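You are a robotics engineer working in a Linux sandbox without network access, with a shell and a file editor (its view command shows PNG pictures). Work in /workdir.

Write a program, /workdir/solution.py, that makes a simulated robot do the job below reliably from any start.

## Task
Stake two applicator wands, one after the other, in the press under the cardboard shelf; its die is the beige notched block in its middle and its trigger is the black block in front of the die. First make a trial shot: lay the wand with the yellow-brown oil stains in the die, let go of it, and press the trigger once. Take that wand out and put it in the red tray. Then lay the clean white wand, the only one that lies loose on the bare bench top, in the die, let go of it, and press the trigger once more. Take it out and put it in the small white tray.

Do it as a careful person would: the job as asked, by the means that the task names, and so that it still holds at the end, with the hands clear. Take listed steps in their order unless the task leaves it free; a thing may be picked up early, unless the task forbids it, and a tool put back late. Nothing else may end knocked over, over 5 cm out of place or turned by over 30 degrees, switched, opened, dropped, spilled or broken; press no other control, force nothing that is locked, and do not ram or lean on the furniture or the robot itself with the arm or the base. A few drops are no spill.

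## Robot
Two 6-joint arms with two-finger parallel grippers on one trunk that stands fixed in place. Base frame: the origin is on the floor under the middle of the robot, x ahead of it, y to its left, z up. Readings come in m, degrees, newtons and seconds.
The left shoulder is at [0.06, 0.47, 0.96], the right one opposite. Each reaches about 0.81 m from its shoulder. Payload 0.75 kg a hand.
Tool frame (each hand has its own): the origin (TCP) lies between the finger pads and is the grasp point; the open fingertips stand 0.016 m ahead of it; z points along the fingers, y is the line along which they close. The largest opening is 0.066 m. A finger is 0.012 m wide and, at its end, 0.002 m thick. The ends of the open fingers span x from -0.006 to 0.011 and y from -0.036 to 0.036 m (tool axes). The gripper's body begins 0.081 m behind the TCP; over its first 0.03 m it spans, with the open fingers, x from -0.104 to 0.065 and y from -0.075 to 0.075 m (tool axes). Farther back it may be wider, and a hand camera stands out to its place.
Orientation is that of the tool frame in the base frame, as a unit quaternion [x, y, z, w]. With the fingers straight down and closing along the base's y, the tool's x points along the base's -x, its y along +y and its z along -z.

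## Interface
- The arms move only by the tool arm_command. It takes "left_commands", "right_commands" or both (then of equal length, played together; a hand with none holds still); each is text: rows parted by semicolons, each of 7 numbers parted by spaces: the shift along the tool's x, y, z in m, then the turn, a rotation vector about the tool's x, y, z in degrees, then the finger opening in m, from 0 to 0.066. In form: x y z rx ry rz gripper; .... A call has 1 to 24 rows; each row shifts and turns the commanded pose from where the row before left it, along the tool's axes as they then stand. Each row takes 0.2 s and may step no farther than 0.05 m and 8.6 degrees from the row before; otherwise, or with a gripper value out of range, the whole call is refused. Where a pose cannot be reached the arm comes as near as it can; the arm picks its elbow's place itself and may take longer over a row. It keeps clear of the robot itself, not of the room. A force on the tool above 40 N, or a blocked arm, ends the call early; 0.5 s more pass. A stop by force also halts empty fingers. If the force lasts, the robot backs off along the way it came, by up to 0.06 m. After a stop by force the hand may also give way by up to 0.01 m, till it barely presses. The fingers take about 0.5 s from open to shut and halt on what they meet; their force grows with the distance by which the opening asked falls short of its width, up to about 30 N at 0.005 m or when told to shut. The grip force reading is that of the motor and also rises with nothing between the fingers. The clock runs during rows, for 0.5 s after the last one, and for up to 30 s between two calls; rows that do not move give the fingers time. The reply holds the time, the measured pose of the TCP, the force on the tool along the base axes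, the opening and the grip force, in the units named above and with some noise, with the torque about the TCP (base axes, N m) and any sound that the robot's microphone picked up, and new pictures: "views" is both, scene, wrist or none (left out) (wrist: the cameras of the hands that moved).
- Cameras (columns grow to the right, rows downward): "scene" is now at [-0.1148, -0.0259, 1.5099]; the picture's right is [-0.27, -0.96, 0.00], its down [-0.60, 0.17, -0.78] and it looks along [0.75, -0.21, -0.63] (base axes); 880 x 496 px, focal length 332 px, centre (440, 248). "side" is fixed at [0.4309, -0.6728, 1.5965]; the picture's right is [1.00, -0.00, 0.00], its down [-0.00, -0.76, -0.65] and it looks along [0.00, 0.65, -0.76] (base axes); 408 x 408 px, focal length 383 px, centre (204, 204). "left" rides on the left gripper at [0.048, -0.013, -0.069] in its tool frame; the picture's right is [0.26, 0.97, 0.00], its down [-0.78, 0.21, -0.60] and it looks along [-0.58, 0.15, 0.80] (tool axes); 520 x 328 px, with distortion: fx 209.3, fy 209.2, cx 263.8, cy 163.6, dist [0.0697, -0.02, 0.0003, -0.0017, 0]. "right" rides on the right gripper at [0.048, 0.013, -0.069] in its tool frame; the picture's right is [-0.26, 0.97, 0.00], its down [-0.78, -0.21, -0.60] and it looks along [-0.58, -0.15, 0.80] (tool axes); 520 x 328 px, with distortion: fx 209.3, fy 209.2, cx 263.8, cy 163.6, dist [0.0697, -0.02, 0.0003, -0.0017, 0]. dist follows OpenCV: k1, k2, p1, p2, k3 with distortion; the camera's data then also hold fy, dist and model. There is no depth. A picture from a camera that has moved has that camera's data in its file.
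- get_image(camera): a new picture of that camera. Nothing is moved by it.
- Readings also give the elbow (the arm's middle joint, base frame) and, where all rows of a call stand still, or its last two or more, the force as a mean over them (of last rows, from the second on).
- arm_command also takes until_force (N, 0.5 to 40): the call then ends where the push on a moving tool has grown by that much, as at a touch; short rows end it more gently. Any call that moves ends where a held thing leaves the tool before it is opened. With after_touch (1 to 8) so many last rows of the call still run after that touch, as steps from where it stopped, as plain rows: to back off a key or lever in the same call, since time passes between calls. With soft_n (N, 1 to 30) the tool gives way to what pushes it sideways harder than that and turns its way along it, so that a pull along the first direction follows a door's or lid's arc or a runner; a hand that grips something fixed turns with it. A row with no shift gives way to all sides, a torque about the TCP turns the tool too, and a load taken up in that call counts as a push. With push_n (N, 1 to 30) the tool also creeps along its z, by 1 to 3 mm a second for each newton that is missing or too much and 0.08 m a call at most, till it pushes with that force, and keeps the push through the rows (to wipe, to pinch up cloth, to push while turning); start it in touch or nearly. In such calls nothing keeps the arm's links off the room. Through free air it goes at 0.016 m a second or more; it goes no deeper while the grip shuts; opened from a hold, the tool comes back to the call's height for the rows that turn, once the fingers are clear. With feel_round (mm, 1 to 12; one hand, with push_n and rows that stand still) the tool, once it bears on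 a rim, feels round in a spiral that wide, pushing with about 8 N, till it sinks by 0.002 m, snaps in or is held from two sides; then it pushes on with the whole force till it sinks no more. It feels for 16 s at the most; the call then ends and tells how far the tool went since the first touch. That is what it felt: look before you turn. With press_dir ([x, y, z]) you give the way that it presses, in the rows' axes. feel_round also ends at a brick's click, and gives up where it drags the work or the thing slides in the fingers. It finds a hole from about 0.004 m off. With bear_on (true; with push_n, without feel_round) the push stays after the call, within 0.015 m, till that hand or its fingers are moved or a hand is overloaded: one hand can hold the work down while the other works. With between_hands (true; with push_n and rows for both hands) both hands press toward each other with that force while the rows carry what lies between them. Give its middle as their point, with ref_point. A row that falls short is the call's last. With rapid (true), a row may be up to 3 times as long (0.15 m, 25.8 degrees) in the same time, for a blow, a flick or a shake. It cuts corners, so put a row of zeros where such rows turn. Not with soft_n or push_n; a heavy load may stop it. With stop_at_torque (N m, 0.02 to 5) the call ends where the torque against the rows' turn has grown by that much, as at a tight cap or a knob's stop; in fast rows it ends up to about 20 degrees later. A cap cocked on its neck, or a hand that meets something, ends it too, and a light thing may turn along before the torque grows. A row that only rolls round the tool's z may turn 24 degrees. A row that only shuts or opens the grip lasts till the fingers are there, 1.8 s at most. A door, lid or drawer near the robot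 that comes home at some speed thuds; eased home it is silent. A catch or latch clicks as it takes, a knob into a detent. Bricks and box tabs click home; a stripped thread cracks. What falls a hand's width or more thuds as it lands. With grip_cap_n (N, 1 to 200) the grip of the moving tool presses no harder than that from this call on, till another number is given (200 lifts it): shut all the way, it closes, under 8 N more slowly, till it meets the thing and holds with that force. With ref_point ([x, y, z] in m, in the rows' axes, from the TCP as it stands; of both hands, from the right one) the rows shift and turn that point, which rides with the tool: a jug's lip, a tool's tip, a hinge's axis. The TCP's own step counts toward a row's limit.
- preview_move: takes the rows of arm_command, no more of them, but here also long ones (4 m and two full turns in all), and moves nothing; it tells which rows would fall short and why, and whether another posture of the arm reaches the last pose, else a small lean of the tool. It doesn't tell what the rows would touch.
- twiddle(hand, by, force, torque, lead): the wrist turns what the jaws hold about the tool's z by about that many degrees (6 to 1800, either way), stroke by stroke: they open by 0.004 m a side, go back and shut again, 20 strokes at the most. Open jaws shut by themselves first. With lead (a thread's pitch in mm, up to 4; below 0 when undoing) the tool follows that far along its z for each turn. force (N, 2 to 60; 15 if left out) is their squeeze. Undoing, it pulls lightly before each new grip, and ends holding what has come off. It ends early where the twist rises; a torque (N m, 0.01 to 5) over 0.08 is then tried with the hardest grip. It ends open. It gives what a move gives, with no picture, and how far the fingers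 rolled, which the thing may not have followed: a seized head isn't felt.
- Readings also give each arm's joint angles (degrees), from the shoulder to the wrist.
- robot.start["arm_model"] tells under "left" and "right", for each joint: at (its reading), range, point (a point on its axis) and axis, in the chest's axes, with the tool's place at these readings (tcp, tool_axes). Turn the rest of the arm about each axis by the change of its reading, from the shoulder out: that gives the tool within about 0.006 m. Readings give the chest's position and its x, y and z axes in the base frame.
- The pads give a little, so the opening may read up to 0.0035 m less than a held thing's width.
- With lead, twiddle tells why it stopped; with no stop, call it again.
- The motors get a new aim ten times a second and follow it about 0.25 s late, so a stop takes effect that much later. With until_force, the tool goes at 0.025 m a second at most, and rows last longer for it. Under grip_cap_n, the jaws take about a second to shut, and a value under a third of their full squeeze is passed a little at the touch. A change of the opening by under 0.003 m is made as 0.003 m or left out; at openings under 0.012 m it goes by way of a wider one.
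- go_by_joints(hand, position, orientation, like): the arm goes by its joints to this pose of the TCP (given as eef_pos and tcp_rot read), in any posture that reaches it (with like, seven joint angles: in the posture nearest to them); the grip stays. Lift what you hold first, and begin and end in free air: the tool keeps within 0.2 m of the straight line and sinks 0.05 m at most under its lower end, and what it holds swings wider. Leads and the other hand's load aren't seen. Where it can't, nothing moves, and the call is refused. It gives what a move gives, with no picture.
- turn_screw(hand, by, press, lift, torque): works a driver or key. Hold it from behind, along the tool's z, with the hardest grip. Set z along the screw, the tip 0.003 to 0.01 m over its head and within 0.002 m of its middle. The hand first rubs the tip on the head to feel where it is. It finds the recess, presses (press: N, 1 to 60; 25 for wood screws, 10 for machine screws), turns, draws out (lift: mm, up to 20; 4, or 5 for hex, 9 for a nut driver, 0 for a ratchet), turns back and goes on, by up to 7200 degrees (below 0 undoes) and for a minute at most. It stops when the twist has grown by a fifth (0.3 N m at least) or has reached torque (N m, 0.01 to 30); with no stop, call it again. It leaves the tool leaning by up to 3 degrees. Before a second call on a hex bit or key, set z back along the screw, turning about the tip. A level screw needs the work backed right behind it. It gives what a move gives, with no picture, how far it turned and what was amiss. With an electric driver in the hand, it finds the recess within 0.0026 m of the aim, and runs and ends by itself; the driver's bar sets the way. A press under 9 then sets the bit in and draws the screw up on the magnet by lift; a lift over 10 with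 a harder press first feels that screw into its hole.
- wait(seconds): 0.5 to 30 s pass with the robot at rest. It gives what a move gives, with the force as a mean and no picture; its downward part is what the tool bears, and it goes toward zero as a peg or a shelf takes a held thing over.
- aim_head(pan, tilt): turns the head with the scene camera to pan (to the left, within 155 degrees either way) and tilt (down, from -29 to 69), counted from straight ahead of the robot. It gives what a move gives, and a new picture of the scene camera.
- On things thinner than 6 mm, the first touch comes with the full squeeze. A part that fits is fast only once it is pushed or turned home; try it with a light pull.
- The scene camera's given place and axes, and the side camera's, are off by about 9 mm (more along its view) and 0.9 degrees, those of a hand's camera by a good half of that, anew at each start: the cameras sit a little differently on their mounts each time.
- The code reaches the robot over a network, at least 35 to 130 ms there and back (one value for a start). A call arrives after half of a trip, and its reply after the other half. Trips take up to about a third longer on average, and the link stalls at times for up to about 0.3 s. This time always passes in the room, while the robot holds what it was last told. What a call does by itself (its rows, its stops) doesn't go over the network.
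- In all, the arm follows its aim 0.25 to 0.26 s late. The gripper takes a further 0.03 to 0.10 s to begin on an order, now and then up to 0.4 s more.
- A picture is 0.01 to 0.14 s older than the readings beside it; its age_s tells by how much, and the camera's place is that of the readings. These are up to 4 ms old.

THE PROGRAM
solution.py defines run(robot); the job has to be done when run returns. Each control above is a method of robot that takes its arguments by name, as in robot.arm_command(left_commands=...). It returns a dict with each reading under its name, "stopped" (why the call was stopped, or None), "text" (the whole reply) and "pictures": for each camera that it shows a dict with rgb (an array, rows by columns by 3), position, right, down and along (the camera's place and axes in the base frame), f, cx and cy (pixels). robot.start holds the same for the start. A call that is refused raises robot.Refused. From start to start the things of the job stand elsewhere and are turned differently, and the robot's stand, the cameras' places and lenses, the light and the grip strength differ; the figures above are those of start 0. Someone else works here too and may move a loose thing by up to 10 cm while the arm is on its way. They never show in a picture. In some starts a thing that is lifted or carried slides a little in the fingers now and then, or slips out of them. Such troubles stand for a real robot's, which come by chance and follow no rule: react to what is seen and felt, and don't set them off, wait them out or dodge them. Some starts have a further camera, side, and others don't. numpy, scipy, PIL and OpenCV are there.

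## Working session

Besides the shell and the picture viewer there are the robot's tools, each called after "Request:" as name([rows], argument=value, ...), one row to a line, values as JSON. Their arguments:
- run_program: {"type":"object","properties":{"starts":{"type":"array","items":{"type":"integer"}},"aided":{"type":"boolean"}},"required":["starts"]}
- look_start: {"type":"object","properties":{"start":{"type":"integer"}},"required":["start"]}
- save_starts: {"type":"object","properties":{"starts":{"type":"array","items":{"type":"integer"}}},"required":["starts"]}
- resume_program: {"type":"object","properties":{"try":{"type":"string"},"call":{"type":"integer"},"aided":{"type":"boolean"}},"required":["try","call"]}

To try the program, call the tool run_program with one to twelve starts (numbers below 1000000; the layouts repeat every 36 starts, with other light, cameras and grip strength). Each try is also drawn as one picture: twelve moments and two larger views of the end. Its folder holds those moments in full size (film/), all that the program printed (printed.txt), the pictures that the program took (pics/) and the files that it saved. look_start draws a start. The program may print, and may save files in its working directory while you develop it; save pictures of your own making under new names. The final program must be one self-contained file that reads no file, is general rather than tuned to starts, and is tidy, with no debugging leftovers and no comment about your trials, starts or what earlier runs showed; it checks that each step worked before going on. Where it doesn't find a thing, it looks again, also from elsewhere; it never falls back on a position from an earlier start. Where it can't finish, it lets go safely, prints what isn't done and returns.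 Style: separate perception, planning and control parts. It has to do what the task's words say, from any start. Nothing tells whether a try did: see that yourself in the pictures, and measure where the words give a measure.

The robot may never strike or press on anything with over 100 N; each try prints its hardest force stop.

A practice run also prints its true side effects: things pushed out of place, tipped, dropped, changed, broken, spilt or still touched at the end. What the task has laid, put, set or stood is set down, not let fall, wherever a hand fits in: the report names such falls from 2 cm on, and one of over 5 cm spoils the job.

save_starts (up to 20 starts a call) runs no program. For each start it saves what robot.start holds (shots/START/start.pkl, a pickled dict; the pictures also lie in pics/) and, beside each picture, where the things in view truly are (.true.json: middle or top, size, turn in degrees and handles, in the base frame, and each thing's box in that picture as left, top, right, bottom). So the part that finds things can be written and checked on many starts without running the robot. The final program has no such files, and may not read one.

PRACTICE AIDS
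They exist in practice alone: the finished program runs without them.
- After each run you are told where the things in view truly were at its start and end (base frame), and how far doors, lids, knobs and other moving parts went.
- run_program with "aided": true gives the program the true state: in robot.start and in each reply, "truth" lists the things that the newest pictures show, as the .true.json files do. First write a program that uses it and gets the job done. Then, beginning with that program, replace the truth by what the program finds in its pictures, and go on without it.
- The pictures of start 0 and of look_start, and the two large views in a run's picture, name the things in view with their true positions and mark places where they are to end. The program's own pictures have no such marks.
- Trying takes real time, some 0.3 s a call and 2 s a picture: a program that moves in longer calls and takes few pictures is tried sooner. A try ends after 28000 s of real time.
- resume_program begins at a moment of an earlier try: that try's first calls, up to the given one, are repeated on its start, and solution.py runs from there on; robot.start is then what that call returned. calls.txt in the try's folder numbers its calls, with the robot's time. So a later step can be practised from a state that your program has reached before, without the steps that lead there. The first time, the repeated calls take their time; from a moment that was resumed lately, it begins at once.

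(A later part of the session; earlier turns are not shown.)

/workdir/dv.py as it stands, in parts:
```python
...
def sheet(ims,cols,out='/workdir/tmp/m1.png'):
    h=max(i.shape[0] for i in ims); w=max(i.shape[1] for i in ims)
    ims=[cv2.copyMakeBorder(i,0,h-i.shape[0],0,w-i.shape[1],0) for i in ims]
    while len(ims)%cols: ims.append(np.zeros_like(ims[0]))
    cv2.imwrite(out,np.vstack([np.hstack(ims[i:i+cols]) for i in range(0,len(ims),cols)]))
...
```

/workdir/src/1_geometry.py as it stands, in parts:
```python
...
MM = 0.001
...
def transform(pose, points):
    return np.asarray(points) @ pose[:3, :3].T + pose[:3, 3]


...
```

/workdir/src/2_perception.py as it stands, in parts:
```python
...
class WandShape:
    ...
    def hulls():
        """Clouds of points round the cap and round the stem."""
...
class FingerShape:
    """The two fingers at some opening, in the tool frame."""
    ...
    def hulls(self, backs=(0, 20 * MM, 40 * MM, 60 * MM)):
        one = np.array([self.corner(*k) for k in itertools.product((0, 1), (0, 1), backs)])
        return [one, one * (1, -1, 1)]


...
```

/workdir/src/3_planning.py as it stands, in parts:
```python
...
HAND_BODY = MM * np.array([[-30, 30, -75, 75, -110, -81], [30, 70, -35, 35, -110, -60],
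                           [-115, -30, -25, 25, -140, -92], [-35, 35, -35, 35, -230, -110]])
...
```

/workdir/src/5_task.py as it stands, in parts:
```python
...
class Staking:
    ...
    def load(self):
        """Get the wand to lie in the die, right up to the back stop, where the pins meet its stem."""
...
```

```bash
cd /workdir; cat src/4_control* src/5_task*
```

```text
# ======================================================================================
# Control
# ======================================================================================
SLACK = DEG * np.array([[-0.1, -1.4, -0.35, -0.15, -0.15, -0.15],  # how far a joint's command must lead
                        [0.1, 0.4, 0.15, 0.15, 0.15, 0.15]])       # for it to move back or forth
ELBOW = 2
GRIP_FORCE = 12


class Arm:
    """Moves one arm through joint readings, leading each joint by what its friction takes."""

    def __init__(self, robot, side):
        self.robot, self.side = robot, side
        self.reply = robot.start
        self.command = read_pose(self.reply, side)
        self.opening = WIDE_OPEN

    @property
    def joints(self):
        return inverse(self.side, read_pose(self.reply, self.side))

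    @property
    def gap(self):
        return self.reply[self.side + "_opening"]

    @property
    def clicked(self):
        return any(line.startswith("heard") and "click" in line for line in self.reply["text"].splitlines())

    def play(self, aims, **options):
        """Command these poses in turn. Tells whether the arm ran through without a stop."""
        rows = []
        for aim in aims:
            whole = step_of(inv(self.command) @ aim)
            for left in range(1 + int(max(norm(whole[:3]) / 0.045, norm(whole[3:]) / (8.2 * DEG))), 0, -1):
                step = step_of(inv(self.command) @ aim) / left
                self.command = self.command @ nudge(step)
                rows.append(" ".join(f"{value:.6f}" for value in (*step[:3], *step[3:] / DEG, self.opening)))
        for first in range(0, len(rows), 24):
            self.reply = self.robot.arm_command(**{self.side + "_commands": "; ".join(rows[first:first + 24])},
                                                **options)
            if self.reply["stopped"] or "out of reach" in self.reply["text"]:
                self.command = read_pose(self.reply, self.side)
                return False
        return True

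    def follow(self, path):
        """Go through these joint readings."""
        here = self.joints
        lead = inverse(self.side, self.command) - here
        aims = []
        for joints in path:
            forth, back = joints > here + 0.1 * DEG, joints < here - 0.1 * DEG
            lead = np.select([forth, back], SLACK[::-1], lead)
            aims.append(forward(self.side, joints + lead))
            here = np.where(forth | back, joints, here)
        return self.play(aims + aims[-1:])

    def creep(self, due, goal):
        """A short step between two joint readings that also makes up for the arm's miss of the first.

        No joint is given a new lead, so none overshoots. The elbow, which would need long moves
        for small misses, leaves its share of the miss to the other joints.
        """
        miss = due - self.joints
        there = inv(forward(self.side, due))
        effects = np.array([step_of(there @ forward(self.side, due + step)) / 1e-5
                            for step in np.eye(6) * 1e-5]).T * np.repeat([1.0, 0.03], 3)[:, None]
        shares = np.linalg.lstsq(np.delete(effects, ELBOW, 1), effects[:, ELBOW], rcond=None)[0]
        step = goal - due + miss + np.insert(shares, ELBOW, -1) * miss[ELBOW]
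        start = inverse(self.side, self.command)
        aims = [forward(self.side, start + step * share) for share in (0.5, 1, 1)]
        return self.play(aims)

    def set_fingers(self, opening):
        self.opening = opening
        return self.play([self.command] * 4, grip_cap_n=GRIP_FORCE)

    def picture(self):
        self.play([self.command], views="wrist")
        return View(self.reply, self.side)


# ======================================================================================
# The job
# ======================================================================================
TRIES = 4

# Stands for looking: x, distance outward, z, yaw, pitch and roll (degrees), as for the left hand.
PRESS_STANDS = [(0.43, 0.04, 0.96, 0, 38, -10), (0.46, 0.07, 0.97, 0, 40, -10),  # in the base frame
                (0.42, -0.02, 0.96, 0, 38, -20), (0.44, 0.12, 0.98, 0, 42, 0)]
TRAY_STANDS = [(0.04, 0.39, 0.20, 15, 38), (-0.02, 0.46, 0.22, 25, 38), (-0.03, 0.30, 0.22, 0, 38),
               (0.04, 0.44, 0.22, 40, 38), (-0.08, 0.39, 0.20, 15, 38), (0.02, 0.32, 0.24, 5, 45),
               (-0.09, 0.45, 0.20, 30, 38), (0.02, 0.42, 0.14, 15, 45)]
WAND_STANDS = [(-0.04, 0.31, 0.13, 5, 35), (-0.03, 0.38, 0.15, 15, 35), (-0.05, 0.25, 0.12, 0, 40),
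               (0.03, 0.41, 0.17, 15, 38), (-0.06, 0.15, 0.13, 0, 35), (-0.06, 0.03, 0.13, 0, 35, -14)]


class Setback(Exception):
    """A step did not work; the job may try it again."""


class Hand:
    """One arm with its camera and its skills. Poses are in the station frame."""

    def __init__(self, robot, side):
        self.side = side
        self.arm = Arm(robot, side)
        self.estimator = Estimator(side, robot.start)
        self.observer = Observer(self.estimator)
        self.planner = Planner(self.estimator)
        self.outward = self.planner.outward
        self.holding = False
        self.at_work = False
        self.view = self.tray_place = None

    @property
    def tool(self):
        return self.estimator.tool(self.arm.joints)

    @property
    def hold(self):
        return self.estimator.pose(HELD) if self.holding else None

    def pose(self, x, outward, z, yaw=0, pitch=35, roll=0):
        """A tool pose given for the left hand, and mirrored for the right one."""
        return frame(attitude(self.outward * yaw * DEG, pitch * DEG, self.outward * roll * DEG),
                     (x, self.outward * outward, z))

    def need(self, plan, purpose):
        if plan is None:
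            raise Setback(f"the {self.side} hand has no way to {purpose}")
        return plan

    # ---- moving ----
    def check_hold(self):
        if self.holding and self.arm.gap < 3 * MM:
            self.holding = False
            raise Setback("the wand slipped out of the fingers")

    def move(self, plan_path):
        """Follow a path. Friction alone can stop the arm, so it is planned and tried anew."""
        for _ in range(TRIES):
            ran_through = self.arm.follow([self.estimator.joints(pose) for pose in plan_path()])
            self.check_hold()
            if ran_through:
                return
        raise Setback(f"the {self.side} arm was stopped: {self.arm.reply['stopped'] or 'out of reach'}")

    def travel(self, goal):
        self.move(lambda: self.need(self.planner.route(self.tool, goal, self.arm.gap, self.hold), "pass"))

    def slide(self, goal):
        self.move(lambda: self.planner.segment(self.tool, goal, 10 * MM))

    def swing(self, goal):
        """Move high above the bench; the goal is in the base frame."""
        self.move(lambda: self.planner.segment(self.tool, inv(self.estimator.pose(STATION)) @ goal))

    def sink(self, goal, way=UP, tolerance=1.5 * MM):
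        """Come down on a pose from this way, in ever shorter steps and never back up."""
        for _ in range(4):
            height = self.tool[2, 3] - goal[2, 3]
            due = backed(goal, height, way)
            if height < MM and norm(due[:2, 3] - self.tool[:2, 3]) < tolerance:
                break
            aim = backed(goal, min(height, max(height - 3 * MM, 0) / 4), way)
            self.arm.creep(self.estimator.joints(due), self.estimator.joints(aim))
            self.check_hold()
        miss = self.tool[:3, 3] - goal[:3, 3]
        if miss[2] > 4 * MM or norm(miss[:2]) > 3 * tolerance + 2 * MM:
            raise Setback(f"the {self.side} hand did not get to its place")

    def rise(self):
        self.slide(backed(self.tool, HOVER, UP if self.holding else way_out(self.tool)))

    def set_fingers(self, opening):
        for _ in range(TRIES):
            if self.arm.set_fingers(opening):
                break
        self.check_hold()

    def park(self):
        self.swing(frame(attitude(self.outward * np.pi), (0.30, self.outward * 0.40, 1.08)))

    def withdraw(self):
        if self.at_work:
            self.travel(self.pose(-0.15, 0.3, 0.25, 10, 20))

    # ---- looking ----
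    def look(self):
        self.view = self.arm.picture()
        self.check_hold()
        self.observer.take_in(self.view, self.holding)
        return self.view

    def survey(self, stands, shape=None, place=None):
        """Pictures from those of the stands that are free, first those that show this shape best."""
        goals = [self.pose(*stand) for stand in stands]
        if place is not None:
            mount = self.estimator.pose(MOUNT)
            goals.sort(key=lambda goal: -self.view.share(shape, inv(goal @ mount) @ place))
        for goal in goals:
            if self.planner.reaches(goal) and self.planner.hand_room(goal, self.arm.gap) > 10 * MM:
                self.travel(goal)
                yield self.look()

    def find_press(self, expected):
        self.swing(self.pose(0.38, 0.22, 1.0, 0, 25))
        for stand in PRESS_STANDS:
            self.swing(self.pose(*stand))
            view, unknowing = self.look(), self.estimator.snapshot()
            if self.observer.find_press(view, expected):
                seen = [self.view_die(*stand) for stand in ((-0.04, 0.0, 0.125), (-0.03, 0.05, 0.105))]
                if any(seen):
                    self.at_work = True
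                    return
            self.estimator.keep(unknowing)
        raise Setback(f"the {self.side} hand's camera did not find the press")

    def view_die(self, *stand):
        self.travel(self.planner.easiest(self.pose(*stand, 0, 35, -roll) for roll in range(6, 40, 4)))
        return self.observer.follow_press(self.look(), 12 * MM)

    def check_press(self, span, wand=None):
        view = self.look()
        if not self.observer.follow_press(view, span, wand):
            raise Setback("the press is not to be seen where it was")
        return view

    def note_tray(self, tray, place):
        """Keep clear of the tray from now on, if it was seen. Tells whether it was."""
        if place is not None:
            self.tray_place = place
            self.planner.obstacles["tray"] = (place, tray_boxes(tray))
        return place is not None

    def find_tray(self, tray):
        for view in self.survey(TRAY_STANDS, tray, self.tray_place):
            if self.note_tray(tray, self.observer.find_tray(view, tray, (0.13, self.outward * 0.4, 0))):
                return
        raise Setback(f"the {tray.name} was not found")

    def find_wand(self, stained):
        for view in self.survey(WAND_STANDS):
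            wand = self.observer.find_wand(view, self.tool[:2, 3] + (0.07, 0), stained)
            if wand is not None:
                return lying(wand, 0)
        raise Setback("the wand was not found")

    def see_wand(self, view, span):
        wand = self.observer.follow_wand(view, span, 3 * DEG)
        if wand is None:
            raise Setback("the wand is not where it was")
        return wand

    def see_in_die(self):
        """The pose of a wand that lies in the die or askew on top of it, or None."""
        view = self.check_press(8 * MM, LAID)
        self.estimator.set(LYING, LAID, (4, 3, 0.3, 0.1, 0.3, 4))
        wand = self.observer.follow_wand(view, 12 * MM, 6 * DEG)
        if wand is not None and in_die(wand):
            return level(wand)
        return self.observer.follow_wand(view, 20 * MM, 30 * DEG, lying(LAID, -8 * DEG), 0.6)

    def measure_wand(self, wand, hold):
        """A loose wand's pose. Only pictures from two sides tell how it dips, and so how far off it is."""
        tool = self.need(self.planner.stance(wand, hold, -6 * MM), "get at the wand")
        planes = []
        for stand in self.planner.side_stands(wand, backed(tool, HOVER, way_out(tool))):
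            self.travel(stand)
            sighting = self.observer.sight_wand(self.look(), wand)
            if sighting is None:
                raise Setback("the wand is not where it was")
            wand = sighting[0]
            planes.append(sighting[1] / norm(sighting[1]))
        axis = np.cross(*planes)
        dip = -np.arctan(axis[2] / (axis @ level(wand)[:3, 0])) if norm(axis) > 0.1 else 0.0
        if dip > -4 * DEG:
            dip = WAND_LEAN * (dip > 0.4 * WAND_LEAN)
        self.estimator.set(LYING, lying(wand, dip), (6, 6, 0.3, 0.1, 0.2, 3))
        return self.see_wand(self.view, 10 * MM)

    # ---- handling ----
    def grasp(self, wand, hold, see):
        """From above a wand, come down round its cap, looking on the way, and lift it."""
        tool = self.need(self.planner.stance(wand, hold, -6 * MM), "get at the wand")
        self.arm.opening = GRIP_GAP
        self.slide(backed(tool, 23 * MM, way_out(tool)))
        for height, tolerance in ((10 * MM, 2 * MM), (0, 1.5 * MM)):
            seen = see()
            tool, wand = seen @ inv(wand) @ tool, seen
            self.sink(backed(tool, height, way_out(tool)), way_out(tool), tolerance)
        wand = see()
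        x, _, z = (inv(hold) @ inv(self.tool) @ wand)[:3, 3]
        self.set_fingers(0.0)
        if not 1.75 * CAP_RADIUS < self.arm.gap < 2.3 * CAP_RADIUS:
            raise Setback("the fingers missed the cap")
        self.estimator.set(HELD, hold @ shift(x, 0, z), np.ones(6))
        self.holding = True
        self.rise()
        self.look()

    def take_loose(self, wand, hold):
        self.grasp(self.measure_wand(wand, hold), hold, lambda: self.see_wand(self.look(), 6 * MM))

    def over_die(self):
        """Go to look at the die. Gives the pose of the wand in it, or None."""
        tool = self.need(self.planner.stance(LAID, self.planner.taking_hold(LAID), -6 * MM), "reach the die")
        self.travel(backed(tool, HOVER, way_out(tool)))
        return self.see_in_die()

    def take_from_die(self, wand):
        if not in_die(wand):
            wand = self.measure_wand(wand, self.planner.taking_hold(wand))
        self.grasp(wand, self.planner.taking_hold(wand), lambda: self.see_wand(self.check_press(4 * MM, wand), 4 * MM))

    def take_for_die(self, wand):
        """Take a loose wand, setting it down and taking it anew if it lies the wrong way round."""
        for _ in range(TRIES):
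            holds = self.planner.holds_for(wand, self.planner.die_pitches())
            if holds:
                return self.take_loose(wand, holds[0])
            hold, spot = self.need(self.planner.set_down(wand, self.planner.all_holds(wand)), "turn the wand")
            self.take_loose(wand, hold)
            wand = self.put_down(spot)
        raise Setback("the wand would not lie the right way round")

    def release(self):
        self.holding = False
        self.set_fingers(GRIP_GAP)
        if self.arm.gap < GRIP_GAP - 4 * MM:
            self.set_fingers(GRIP_GAP)
        self.rise()
        self.set_fingers(WIDE_OPEN)

    def lower(self, tool):
        """From above, set the held wand down with the tool at this pose. Gives where it should lie."""
        self.slide(backed(tool, 15 * MM))
        self.sink(tool, tolerance=3 * MM)
        wand = self.tool @ self.hold
        self.release()
        return lying(wand, 0)

    def put_down(self, spot):
        tool = self.need(self.planner.stance(spot, self.hold, -2 * MM), "set the wand down")
        self.travel(backed(tool, HOVER))
        return self.lower(tool)

    def lay_in_die(self):
        """Lower the wand into the notch a little short, slide it up to the back stop and let go."""
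        def stance(short):
            return shift(-short) @ self.need(self.planner.laying_stance(self.hold), "reach the die")

        self.travel(backed(stance(4 * MM), HOVER))
        self.check_press(10 * MM)
        self.slide(backed(stance(4 * MM), 24 * MM))
        for height, tolerance in ((10 * MM, 1.5 * MM), (0, 1.2 * MM)):
            self.check_press(4 * MM)
            self.sink(backed(stance(4 * MM), height), tolerance=tolerance)
        for _ in range(TRIES):
            self.check_press(3 * MM)
            short = LAID[0, 3] - (self.tool @ self.hold)[0, 3]
            if short < 0.8 * MM:
                break
            ahead = shift(min(short, 5 * MM)) @ self.tool
            self.arm.creep(self.estimator.joints(ahead), self.estimator.joints(ahead))
        self.release()

    def press_trigger(self):
        """Push the trigger down with shut fingers, a step at a time, until it clicks."""
        touch = self.planner.trigger_stance()
        self.travel(backed(touch, HOVER))
        self.check_press(10 * MM, LAID)
        self.arm.opening = 0.0
        self.slide(backed(touch, 22 * MM))
        self.check_press(4 * MM, LAID)
        self.sink(backed(touch, 5 * MM), tolerance=2 * MM)
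        for _ in range(14):
            self.arm.play([shift(z=-1.5 * MM) @ self.arm.command] * 2)
            if self.arm.clicked:
                return True
        return False

    def lay_in_tray(self, tray):
        for _ in range(TRIES):
            self.find_tray(tray)
            place = self.tray_place
            tool = self.need(self.planner.tray_stance(tray, place, self.hold), f"get into the {tray.name}")
            self.travel(backed(tool, HOVER))
            if self.note_tray(tray, self.observer.follow_tray(self.look(), tray, place)):
                return self.lower(shift(*self.tray_place[:3, 3] - place[:3, 3]) @ tool)
        raise Setback(f"the {tray.name} did not stay in its place")

    def lies_in_tray(self, tray, wand):
        for view in itertools.chain([self.look()], self.survey(TRAY_STANDS[:4], WAND, wand)):
            seen = self.observer.follow_wand(view, 25 * MM, 21 * DEG, wand, 0.6)
            if seen is not None:
                return spare_in(tray, self.tray_place, seen) > 0
        return False

    def get_clear(self):
        """End up above the work with empty, open fingers; a held wand is set down on the bench."""
        if self.arm.opening < GRIP_GAP and self.arm.gap > 3 * MM and not self.holding:
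            self.set_fingers(GRIP_GAP)
        if self.planner.hand_room(self.tool, WIDE_OPEN) < 15 * MM:
            self.rise()
        if self.holding:
            self.put_down(self.need(self.planner.set_down(self.tool, [self.hold]), "set the wand down")[1])
        self.set_fingers(WIDE_OPEN)


class Staking:
    """One wand's way from the bench through the press to its tray."""

    def __init__(self, name, stained, tray, hand, presser):
        self.name, self.stained, self.tray, self.hand, self.presser = name, stained, tray, hand, presser
        self.may_be_in_die = self.shot = self.done = False

    def undone(self):
        steps = [(self.shot, f"stake the {self.name}"), (self.done, f"put the {self.name} in the {self.tray.name}")]
        return [step for done, step in steps if not done]

    def load(self):
        """Get the wand to lie in the die, right up to the back stop, where the pins meet its stem."""
        hand = self.hand
        wand = hand.over_die() if self.may_be_in_die else None
        for _ in range(TRIES):
            if wand is None:
                hand.take_for_die(hand.find_wand(self.stained))
            elif in_die(wand, 2.3 * MM):
                return
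            else:
                hand.take_from_die(wand)
            self.may_be_in_die = True
            hand.lay_in_die()
            wand = hand.see_in_die()
        if wand is None or not in_die(wand, 2.3 * MM):
            raise Setback("the wand would not lie right in the die")

    def shoot(self):
        if self.presser is not self.hand:
            self.hand.withdraw()
        try:
            self.shot = self.presser.press_trigger()
        finally:
            self.presser.get_clear()
            if self.presser is not self.hand:
                self.presser.withdraw()
        if not self.shot:
            raise Setback("the trigger did not click")

    def unload(self):
        hand = self.hand
        wand = hand.over_die()
        if wand is None:
            wand = hand.find_wand(self.stained)
            if spare_in(self.tray, hand.tray_place, wand) > 0:
                return
            holds = hand.planner.holds_for(wand, hand.planner.die_pitches()) or hand.planner.all_holds(wand)
            hand.take_loose(wand, hand.need(next(iter(holds), None), "get at the wand"))
        else:
            hand.take_from_die(wand)
        if not hand.lies_in_tray(self.tray, hand.lay_in_tray(self.tray)):
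            raise Setback(f"the wand is not to be seen in the {self.tray.name}")

    def carry_out(self):
        hand = self.hand
        hand.find_press(shift(0.51, 0.0, 0.75))
        for _ in range(2 * TRIES):
            try:
                if not self.shot:
                    hand.find_tray(self.tray)
                    self.load()
                    self.shoot()
                self.unload()
                self.done = True
                break
            except Setback as setback:
                print(f"{self.name}: {setback}")
                hand.get_clear()
        hand.withdraw()


def run(robot):
    right, left = Hand(robot, "right"), Hand(robot, "left")
    stakings = [Staking("oil-stained wand", True, RED_TRAY, right, right),
                Staking("clean wand", False, WHITE_TRAY, left, right)]
    try:
        left.park()
        right.park()
        for staking in stakings:
            staking.carry_out()
            if not staking.done:
                break
    except (Setback, robot.Refused) as trouble:
        print(f"giving up: {trouble}")
        for hand in (right, left):
            with contextlib.suppress(Setback, robot.Refused):
                hand.get_clear()
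                hand.withdraw()
    undone = [step for staking in stakings for step in staking.undone()]
    print("not done: " + "; ".join(undone) if undone else "both wands are staked and in their trays")
```

```bash
cd /workdir; cat devwrap.py exp4.py t6.py dv.py pv.py
```

```text
# ---------------- development wrapper (not part of the final program) ----------------
import pickle as _pk, traceback as _tb, time as _time
np.set_printoptions(precision=1, suppress=True, linewidth=200)
import builtins as _b
_TR = []; _SUM = []
def print(*a):
    m = ' '.join(map(str, a)); _TR.append(m)
    if not m.startswith(('   ', '==')) or ('!!' in m and 'heard: click' not in m): _SUM.append(m.strip()[:200])
_LOG = []; _S = dict(n=0, truth={}, org=None, q=0, hands={})
def _ypr(T):
    a = Rotation.from_matrix(T[:3, :3] @ np.diag([1., -1, -1])).as_euler('ZXY', degrees=True)
    return '(%s y%.0f p%.0f r%.0f)' % (T[:3, 3] * 1000, a[0], -a[2], a[1])
def _wp(T): return '(%s h%.1f d%.1f)' % (T[:3, 3] * 1000, heading(T) / DEG, -np.arcsin(T[2, 0]) / DEG)
def _truth(r):
    for t in r.get('truth', []) or []: _S['truth'][t['name']] = dict(t, n=_S['n'])
    if _S['org'] is None and 'middle press die' in _S['truth']: _S['org'] = np.array(_S['truth']['middle press die']['top']) - [0, 0, .037]
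def _tw(side):
    t = _S['truth'].get(_S.get('wand') or ('oil-stained wand' if side == 'right' else 'applicator wand'))
    if t is None or _S['org'] is None or t['n'] != _S['n']: return None
    return np.array(t['centre']) - _S['org'], t.get('yaw', 0) - 90, t.get('tilt')
class _Proxy:
    def __init__(s, robot): s._r = robot; s.start = robot.start; s.Refused = robot.Refused; _truth(robot.start)
    def __getattr__(s, name):
        f = getattr(s._r, name)
        def g(**k):
            r = f(**k); _S['n'] += 1; _truth(r); _LOG.append(dict(n=_S['n'], name=name, args=k, r=r))
            extra = [l for l in r['text'].split('\n') if not l.startswith(('time', 'left', 'right', 'chest', 'head', 'stops so far'))] if name != 'get_image' else []
            if r.get('stopped') or extra: print('   #%d !! %s %s' % (_S['n'], r.get('stopped'), ' | '.join(extra)[:300]))
            return r
        return g
def _wrap(cls, name, after=None, before=None):
    f = getattr(cls, name)
    def g(self, *a, **k):
        if before: before(self, *a, **k)
        out = f(self, *a, **k)
        if after: after(self, out, *a, **k)
        return out
    setattr(cls, name, g)
_wrap(Hand, '__init__', after=lambda s, o, robot, side: _S['hands'].__setitem__(side, s))
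for _n in ('find_press', 'find_tray', 'find_wand', 'take_loose', 'take_from_die', 'put_down', 'release', 'lay_in_die', 'press_trigger', 'lay_in_tray', 'lies_in_tray', 'over_die', 'get_clear'):
    if hasattr(Hand, _n): _wrap(Hand, _n, before=lambda s, *a, _n=_n, **k: print('== %s %s #%d' % (s.side, _n, _S['n'])))
def _after_match(o, fit, view, shape, block, *a, **k):
    e = o.estimator; s = _S['hands'][e.side]; was = e.snapshot(); e.keep(fit)
    _LOG.append(dict(n=_S['n'], name='track', side=s.side, block=block, shape=getattr(shape, 'name', type(shape).__name__), fit=tuple(fit), before=tuple(was), ok=True, q=fit.quality, holding=s.holding, obstacles=dict(s.planner.obstacles)))
    m = '   #%d %s q%.2f' % (_S['n'], {MOUNT.start: 'fing', STATION.start: 'press', LYING.start: 'lying' if shape is WAND else 'tray', HELD.start: 'held'}[block.start], fit.quality)
    if shape is WAND:
        W = e.pose(LYING) if block == LYING else s.tool @ e.pose(HELD)
        m += ' ' + _wp(W)
        t = _tw(_S.get('cur') or s.side)
        if t: m += ' true %s err %s tilt %s' % ((t[0] * 1000).round().astype(int), (transform(W, [.0165, 0, 0]) - t[0]) * 1000, t[2])
        m += ' intool %s' % (transform(inv(s.tool) @ W, [0, 0, 0]) * 1000)
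    elif block == LYING: m += ' ' + _wp(e.pose(LYING))
    elif block == STATION: m += ' tool ' + _ypr(s.tool)
    e.keep(was)
    if block == MOUNT and fit.quality > .7: return
    print(m)
_wrap(Observer, 'match', after=_after_match)
_wrap(Observer, 'find_press', after=lambda o, ok, *a: print('   #%d wide press %s' % (_S['n'], ok)))
_wrap(Observer, 'looks_like', after=lambda o, ok, v, st: print('   looks_like %s %s' % (st, ok)))
for _n in ('sink', 'slide', 'travel'):
    _wrap(Hand, _n, before=lambda s, *a, **k: _S.__setitem__('n0', _S['n']), after=lambda s, o, goal, *a, _n=_n, **k: print('   #%d %s(%d) %s err %s rot %.1f e%.0f' % (_S['n'], _n, _S['n'] - _S['n0'], _ypr(goal), (s.tool[:3, 3] - goal[:3, 3]) * 1000, norm(step_of(inv(goal) @ s.tool)[3:]) / DEG, s.arm.joints[2] / DEG)))
_wrap(Hand, 'set_fingers', after=lambda s, o, w: w == 0 and print('   #%d fingers -> %.1f force %s' % (_S['n'], s.arm.gap * 1000, s.arm.reply[s.side + '_grip_force'])))
def _note(tag):
    def f(s, o, *a, **k):
        side = _S.get('cur') or s.side
        t = _S['truth'].get('oil-stained wand' if side == 'right' else 'applicator wand')
        if t and _S['org'] is not None: _SUM.append('%s#%d %s t%s%s' % (tag, _S['n'], ((np.array(t['centre']) - _S['org']) * 1000).round().astype(int), t.get('tilt'), '' if t['n'] == _S['n'] else '(old)'))
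        else: _SUM.append('%s#%d' % (tag, _S['n']))
    return f
_wrap(Staking, 'carry_out', before=lambda s: _S.__setitem__('cur', s.hand.side))
_wrap(Hand, 'see_in_die', after=_note('die'))
_wrap(Hand, 'lies_in_tray', after=_note('tray'))
_wrap(Hand, 'press_trigger', after=lambda s, o: _SUM.append('click=%s' % o))
_run = run
def run(robot):
    _LOG.append(dict(n=0, name='start', r=robot.start)); t0 = _time.process_time()
    try: _run(_Proxy(robot))
    except Exception: print(_tb.format_exc()[-900:])
    _pk.dump(_LOG, open('log.pkl', 'wb')); print('calls', _S['n'], 'cpu %.0f' % (_time.process_time() - t0))
    open('trace.txt', 'w').write('\n'.join(_TR) + '\n'); _b.print(' | '.join(_SUM))

def _run(robot):
    right, left = Hand(robot, "right"), Hand(robot, "left")
    left.park(); right.park()
    left.find_press(shift(0.51, 0.0, 0.75)); left.withdraw()
    r = robot.aim_head(pan=25, tilt=42)
    eye = np.array(r['pictures']['scene']['position'])
    left.set_fingers(0.026)
    out = []
    for spin in (0, 45, 90, 135, 180, 225, 270):
        mid = np.array([0.22, 0.16, 1.18])
        x = (eye - mid) / norm(eye - mid); z = np.cross(x, UP); z /= norm(z)
        if z[1] > 0: z = -z
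        R = np.c_[x, np.cross(z, x), z] @ rot_z(spin * DEG)
        goal = frame(R, mid + 0.07 * z)
        j = inverse('left', goal); print('joints', spin, (j / DEG).round())
        if not within_range(j): continue
        left.swing(goal)
        r = robot.get_image(camera='scene')
        out.append((spin, r['pictures']['scene'], left.estimator.pose(STATION) @ left.tool))
    _pk.dump(out, open('hand.pkl', 'wb'))
from dv import *
st=pickle.load(open('shots/0/start.pkl','rb'))
def ypr(T):
    R=T[:3,:3]@np.diag([1.,-1,-1]); a=Rotation.from_matrix(R).as_euler('ZXY',degrees=True); return '(%s y%.0f p%.0f r%.0f)'%(' '.join(map(str,(T[:3,3]*1000).round().astype(int))),a[0],-a[2],a[1])
def rt(r): return r and '%d z%.0f x%.0f'%(len(r),1000*max(p[2,3] for p in r),1000*min(p[0,3] for p in r))
def check(s,side,org,W,place):
    t0=time.time(); shape=RED_TRAY if side=='right' else WHITE_TRAY
    est=Estimator(side,st); est.set(STATION,shift(*org),(1,)*6); P=Planner(est); P.obstacles['tray']=(place,tray_boxes(shape)); up=shift(z=HOVER)
    pit=P.die_pitches(); H=P.holds_for(W,pit); m='%d %s'%(s,side[0]); bad=False
    if not H:
        pl=P.set_down(W,P.all_holds(W))
        if pl is None: return m+' NO PLAN %d holds'%len(P.all_holds(W)),True
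        A=P.stance(W,pl[0]); B=P.stance(pl[1],pl[0]); r=P.route(up@A,up@B,.018,pl[0]); bad|=r is None
        m+=' pick %s set %s cap%.0f h%.0f d%.0f [%s]'%(ypr(A),ypr(B),pl[1][0,3]*1000,heading(pl[1])/DEG,dip_of(pl[1])/DEG,rt(r)); W=resting(pl[1],0,0); H=P.holds_for(W,pit)
    A=P.stance(W,H[0]); D=P.laying_stance(H[0]); r=P.route(up@A,up@D,.018,H[0]); bad|=r is None; m+=' die %s e%.0f [%s]'%(ypr(D),est.joints(D)[2]/DEG,rt(r))
    h=P.taking_hold(LAID); D=P.stance(LAID,h,-.006); m+=' room%.1f/%.1f'%(1000*P.hand_room(D),1000*P.room_to_work(D))
    T=P.tray_stance(shape,place,h)
    if T is None: m+=' NO TRAY'; bad=True
    else: r=P.route(up@D,up@T,.018,h); bad|=r is None; m+=' tray %s sp%.0f room%.1f spare%.0f [%s]'%(ypr(T),est.joints(T)[5]/DEG,1000*P.room_to_work(T),1000*spare_in(shape,place,T@h),rt(r))
    return m+' t%.1f'%(time.time()-t0),bad
def layout(s,side):
    org=np.array(true_start(s,'middle press die')['top'])-[0,0,.037]; t=true_start(s,'reject tray' if side=='right' else 'weighing tray')
    return org,true_wand(s,side,org),frame(rot_z(t['yaw']*DEG),np.r_[np.array(t['centre'][:2])-org[:2],0])
if __name__=='__main__':
  for s in eval(sys.argv[1]):
    for side in ('right','left'):
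        m,bad=check(s,side,*layout(s,side)); print('BAD' if bad else '',m)
import pickle, json, glob, time, sys
exec(''.join(open(f).read() for f in sorted(glob.glob('/workdir/src/[1-5]_*.py'))))
np.set_printoptions(precision=3, suppress=True, linewidth=170)
def draw(view,Qs,s=2,box=None,g=1.,text=''):
    im=cv2.resize((255*(view.rgb[:,:,::-1]/255.)**g).astype(np.uint8),None,fx=s,fy=s,interpolation=cv2.INTER_CUBIC)
    for Q,col in zip(Qs,[(0,0,255),(0,200,0),(255,100,0),(255,0,255),(0,200,255)]*3):
        for u in Q: cv2.circle(im,tuple(np.rint(((u+.5)*s-.5)*8).astype(int).tolist()),6,col,-1,cv2.LINE_AA,3)
    if box is not None: x,y,w,h=box; x=max(0,min(x,520-w)); y=max(0,min(y,328-h)); im=im[int(y*s):int(y*s)+int(h*s),int(x*s):int(x*s)+int(w*s)].copy()
    cv2.putText(im,text,(3,14),0,0.45,(0,0,0),3); cv2.putText(im,text,(3,14),0,0.45,(0,255,255),1)
    return im
def sheet(ims,cols,out='/workdir/tmp/m1.png'):
    h=max(i.shape[0] for i in ims); w=max(i.shape[1] for i in ims)
    ims=[cv2.copyMakeBorder(i,0,h-i.shape[0],0,w-i.shape[1],0) for i in ims]
    while len(ims)%cols: ims.append(np.zeros_like(ims[0]))
    cv2.imwrite(out,np.vstack([np.hstack(ims[i:i+cols]) for i in range(0,len(ims),cols)]))
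def tr(r,name):
    for t in r.get('truth',[]):
        if t['name']==name: return t
def true_start(s,name):
    for f in glob.glob('/workdir/shots/%d/pics/*.true.json'%(s%36)):
        for t in json.load(open(f))['things']:
            if t['name']==name: return t
U6=np.array([1000]*3+[180/np.pi]*3)
def dataset():
    for o in pickle.load(open('/workdir/tmp/set.pkl','rb')):
        if o['k']==0: est=Estimator(o['side'],o['st'])
        est.keep(Fit(*o['after'])); v=View(o['r'],o['side']); v.cover(v.fingers,est.seen(v,MOUNT)); yield o,est,v
def true_wand(s,side,org):
    w=true_start(s,'oil-stained wand' if side=='right' else 'applicator wand'); H=(w['yaw']-90)*DEG
    return frame(rot_z(H),np.array(w['centre'])-.017*np.array([np.cos(H),np.sin(H),0])-org)
def logs(pat):
    for f in sorted(glob.glob('/workdir/runs/%s/log.pkl'%pat)):
        L=pickle.load(open(f,'rb')); org=None
        for e in L:
            for t in e.get('r',{}).get('truth',[]):
                if t['name']=='middle press die' and org is None: org=np.array(t['top'])-[0,0,.037]
        yield f.split('/')[-2],L,org,open(f.replace('log.pkl','trace.txt') if glob.glob(f.replace('log.pkl','trace.txt')) else f.replace('log.pkl','printed.txt')).read().split('\n')
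def moment(L,n):
    """estimator and view just after take_in of picture n"""
    e=[e for e in L if e['n']==n and 'r' in e][0]; side=[k for k in e['r']['pictures'] if k in('left','right')][0]; v=View(e['r'],side)
    ts=[t for t in L if t['name']=='track' and t['side']==side and (t['n']<n or t['n']==n and t['block'] in(MOUNT,HELD))]
    est=Estimator(side,L[0]['r']); est.keep(Fit(*ts[-1]['fit'])); est.last_joints=v.joints
    v.cover(v.fingers,est.seen(v,MOUNT))
    if ts[-1]['holding'] and ts[-1]['n']==n: v.cover(WAND,est.seen(v,HELD))
    return est,v,e['r']
def wand_truth(r,side,org):
    t=tr(r,'oil-stained wand' if side=='right' else 'applicator wand')
    return None if t is None else (np.array(t['centre'])-org,t['yaw']-90,t['tilt']-90)
def pics_after(T,key):
    """numbers of pictures within each section of the trace that begins with key"""
    import re; out=[]; cur=None
    for l in T:
        if l.startswith('=='): 
            cur=[] if key in l else None
            if cur is not None: out.append(cur)
        elif cur is not None:
            m=re.match(r'\s+#(\d+) (lying|tray|held|press)',l)
            if m and int(m.group(1)) not in cur: cur.append(int(m.group(1)))
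    return out
import sys,pickle,cv2,numpy as np
from dv import *
# pv.py run n1,n2,... [scale] [box]
L=pickle.load(open(glob.glob('runs/%s*/log.pkl'%sys.argv[1])[0],'rb')); N=[int(x) for x in sys.argv[2].split(',')]
s=float(sys.argv[3]) if len(sys.argv)>3 else 1.5; box=eval(sys.argv[4]) if len(sys.argv)>4 else (110,0,300,220); ov=len(sys.argv)>5
ims=[]
for n in N:
    e=[e for e in L if e['n']==n and 'r' in e][0]; side=[k for k in e['r']['pictures'] if k in('left','right')][0]; v=View(e['r'],side); Q=[]
    if ov:
        for t in [t for t in L if t['n']==n and t['name']=='track' and t['block']!=MOUNT]:
            est=Estimator(side,L[0]['r']); est.keep(Fit(*t['fit'])); sh={'WandShape':WAND,'BlockShape':PRESS,'red tray':RED_TRAY,'white tray':WHITE_TRAY}[t['shape']]
            v.cover(v.fingers,est.seen(v,MOUNT)); Q.append(v.outline(sh,est.seen(v,t['block']))[1])
    ims.append(draw(v,Q,s,box,text='#%d'%n))
sheet(ims,min(len(ims),max(1,int(1560/ims[0].shape[1]))))
```

```bash
cd /workdir; cat > t27.py <<'EOF'
from dv import *
D=pickle.load(open('runs/019_start1/hand.pkl','rb'))
B=eval(sys.argv[1])*MM if len(sys.argv)>1 else HAND_BODY
ims=[]; s=3
for spin,p,T in D:
    R=np.array([p['right'],p['down'],p['along']]); c=np.array(p['position'])
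    def pr(P):
        q=(transform(T,P)-c)@R.T
        return q[:,:2]/q[:,2:]*p['f']+(p['cx'],p['cy'])
    im=cv2.resize((255*(np.asarray(p['rgb'])[:,:,::-1]/255.)**0.6).astype(np.uint8),None,fx=s,fy=s,interpolation=cv2.INTER_CUBIC)
    for b,col in zip(B,[(0,0,255),(0,200,0),(255,100,0),(255,0,255),(0,200,255)]*2):
        C=np.array(list(itertools.product(*b.reshape(3,2)))); Q=(pr(C)*s).round().astype(int)
        for i in range(8):
            for k in (1,2,4):
                if not i&k: cv2.line(im,tuple(Q[i].tolist()),tuple(Q[i|k].tolist()),col,1,cv2.LINE_AA)
    for h in FingerShape(0.026).hulls():
        cv2.polylines(im,[cv2.convexHull((pr(h)*s).round().astype(np.int32))],True,(0,255,255),1,cv2.LINE_AA)
    m=(pr(np.array([[0,0,-0.08]]))[0]*s).astype(int); im=im[max(m[1]-260,0):m[1]+260,max(m[0]-260,0):m[0]+260].copy()
    cv2.putText(im,str(spin),(3,20),0,0.7,(0,255,255),2); ims.append(im)
sheet(ims,3)
EOF
python3 t27.py
```

```text
(no output)
```

View /workdir/tmp/m1.png

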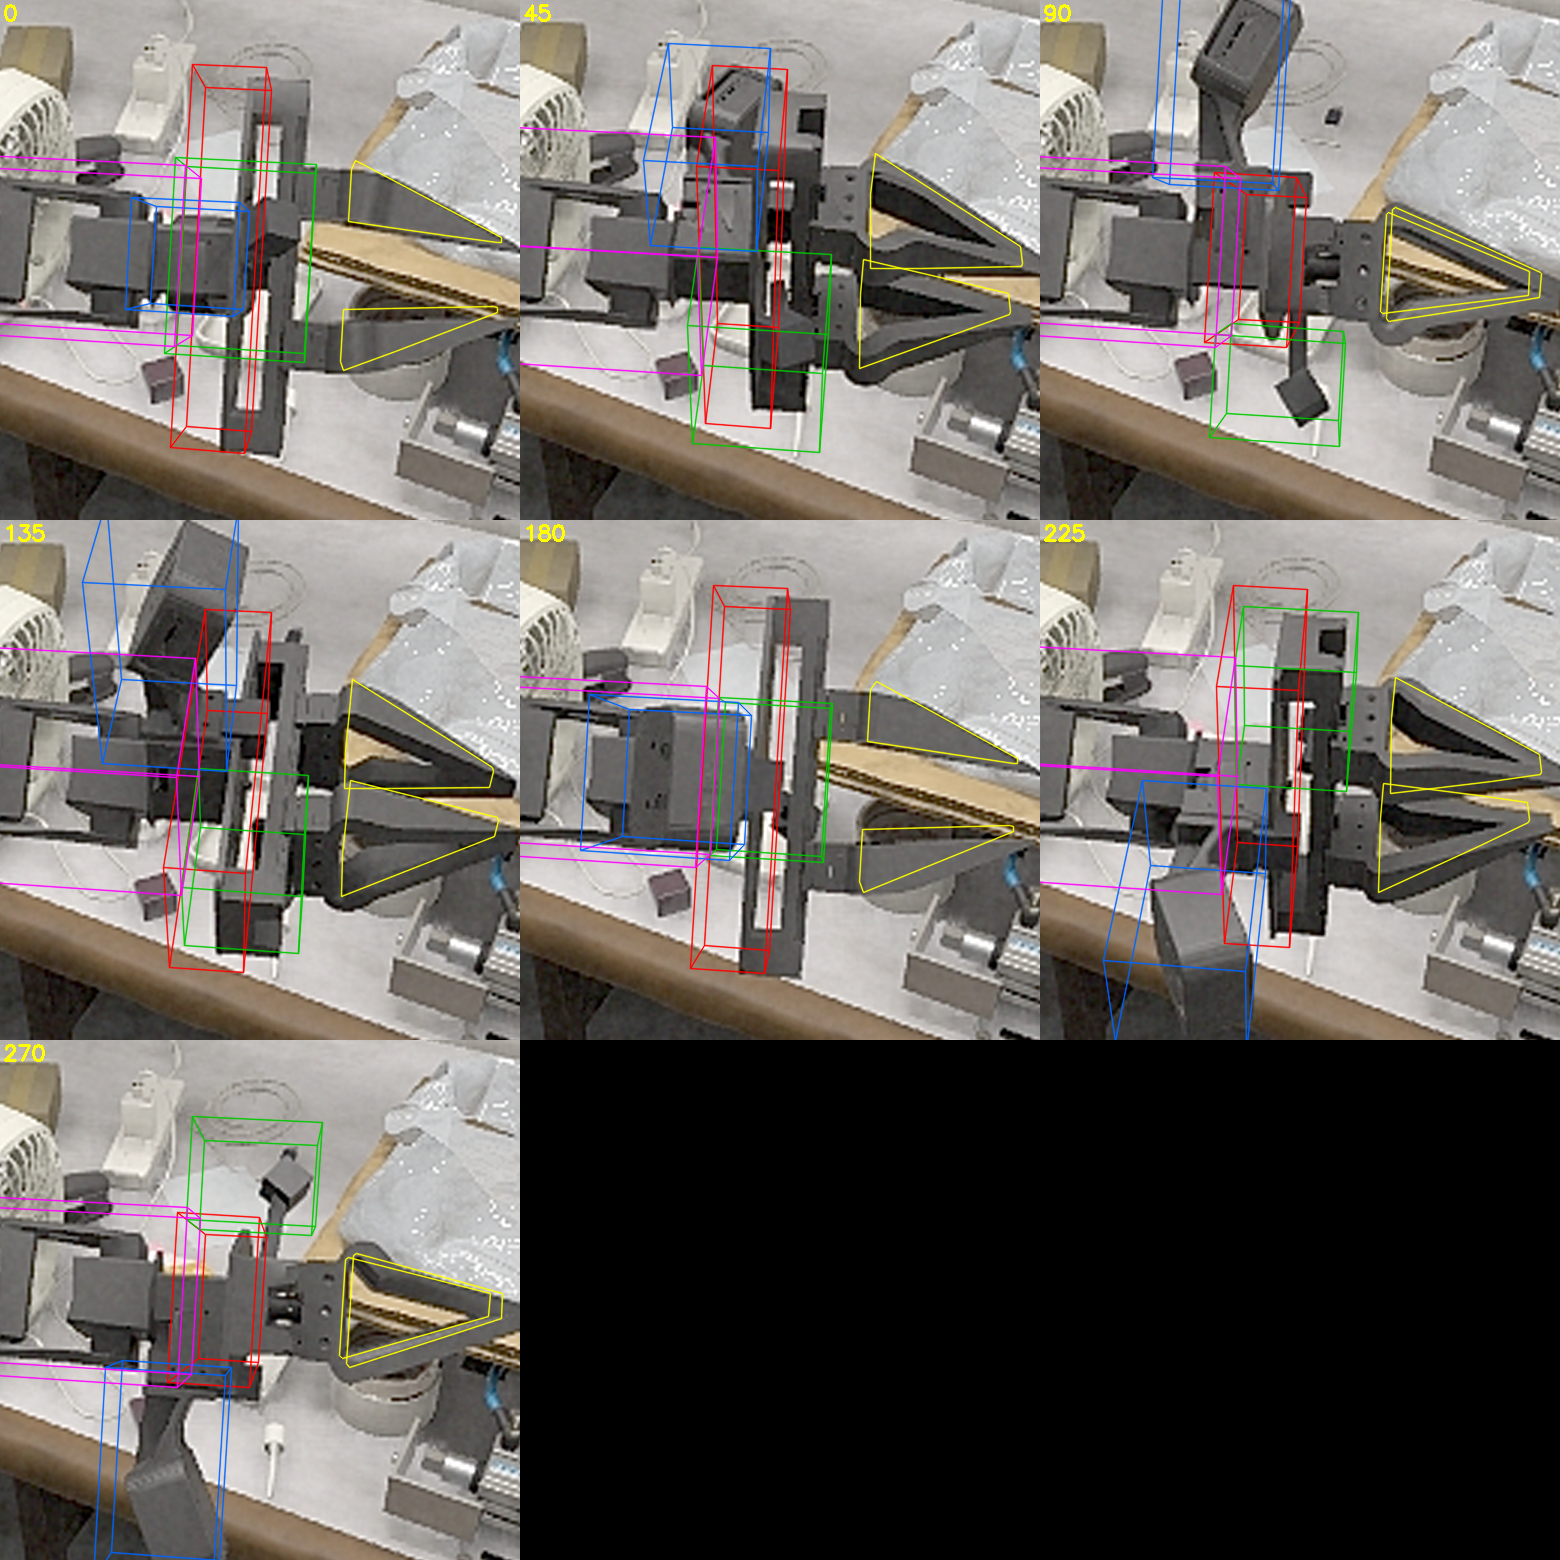

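```bash
cd /workdir; sed -i 's/c=np.array(p\[.position.\])/c=np.array(p["position"])-R.T@np.array(eval(sys.argv[2]))*MM/; s/m\[0\]-260,0):m\[0\]+260/m[0]-220,0):m[0]+300/' t27.py; sed -i 's/for spin,p,T in D:/for spin,p,T in [D[i] for i in (0,1,2,4,5,6)]:/' t27.py; python3 t27.py "np.array([[-18,22,-75,75,-103,-81],[20,66,-26,10,-92,-66],[-120,-30,-25,25,-140,-100],[-35,35,-35,35,-230,-103],[-30,30,-38,38,-103,-81]])" "(13,3,0)"
```

```text
(no output)
```

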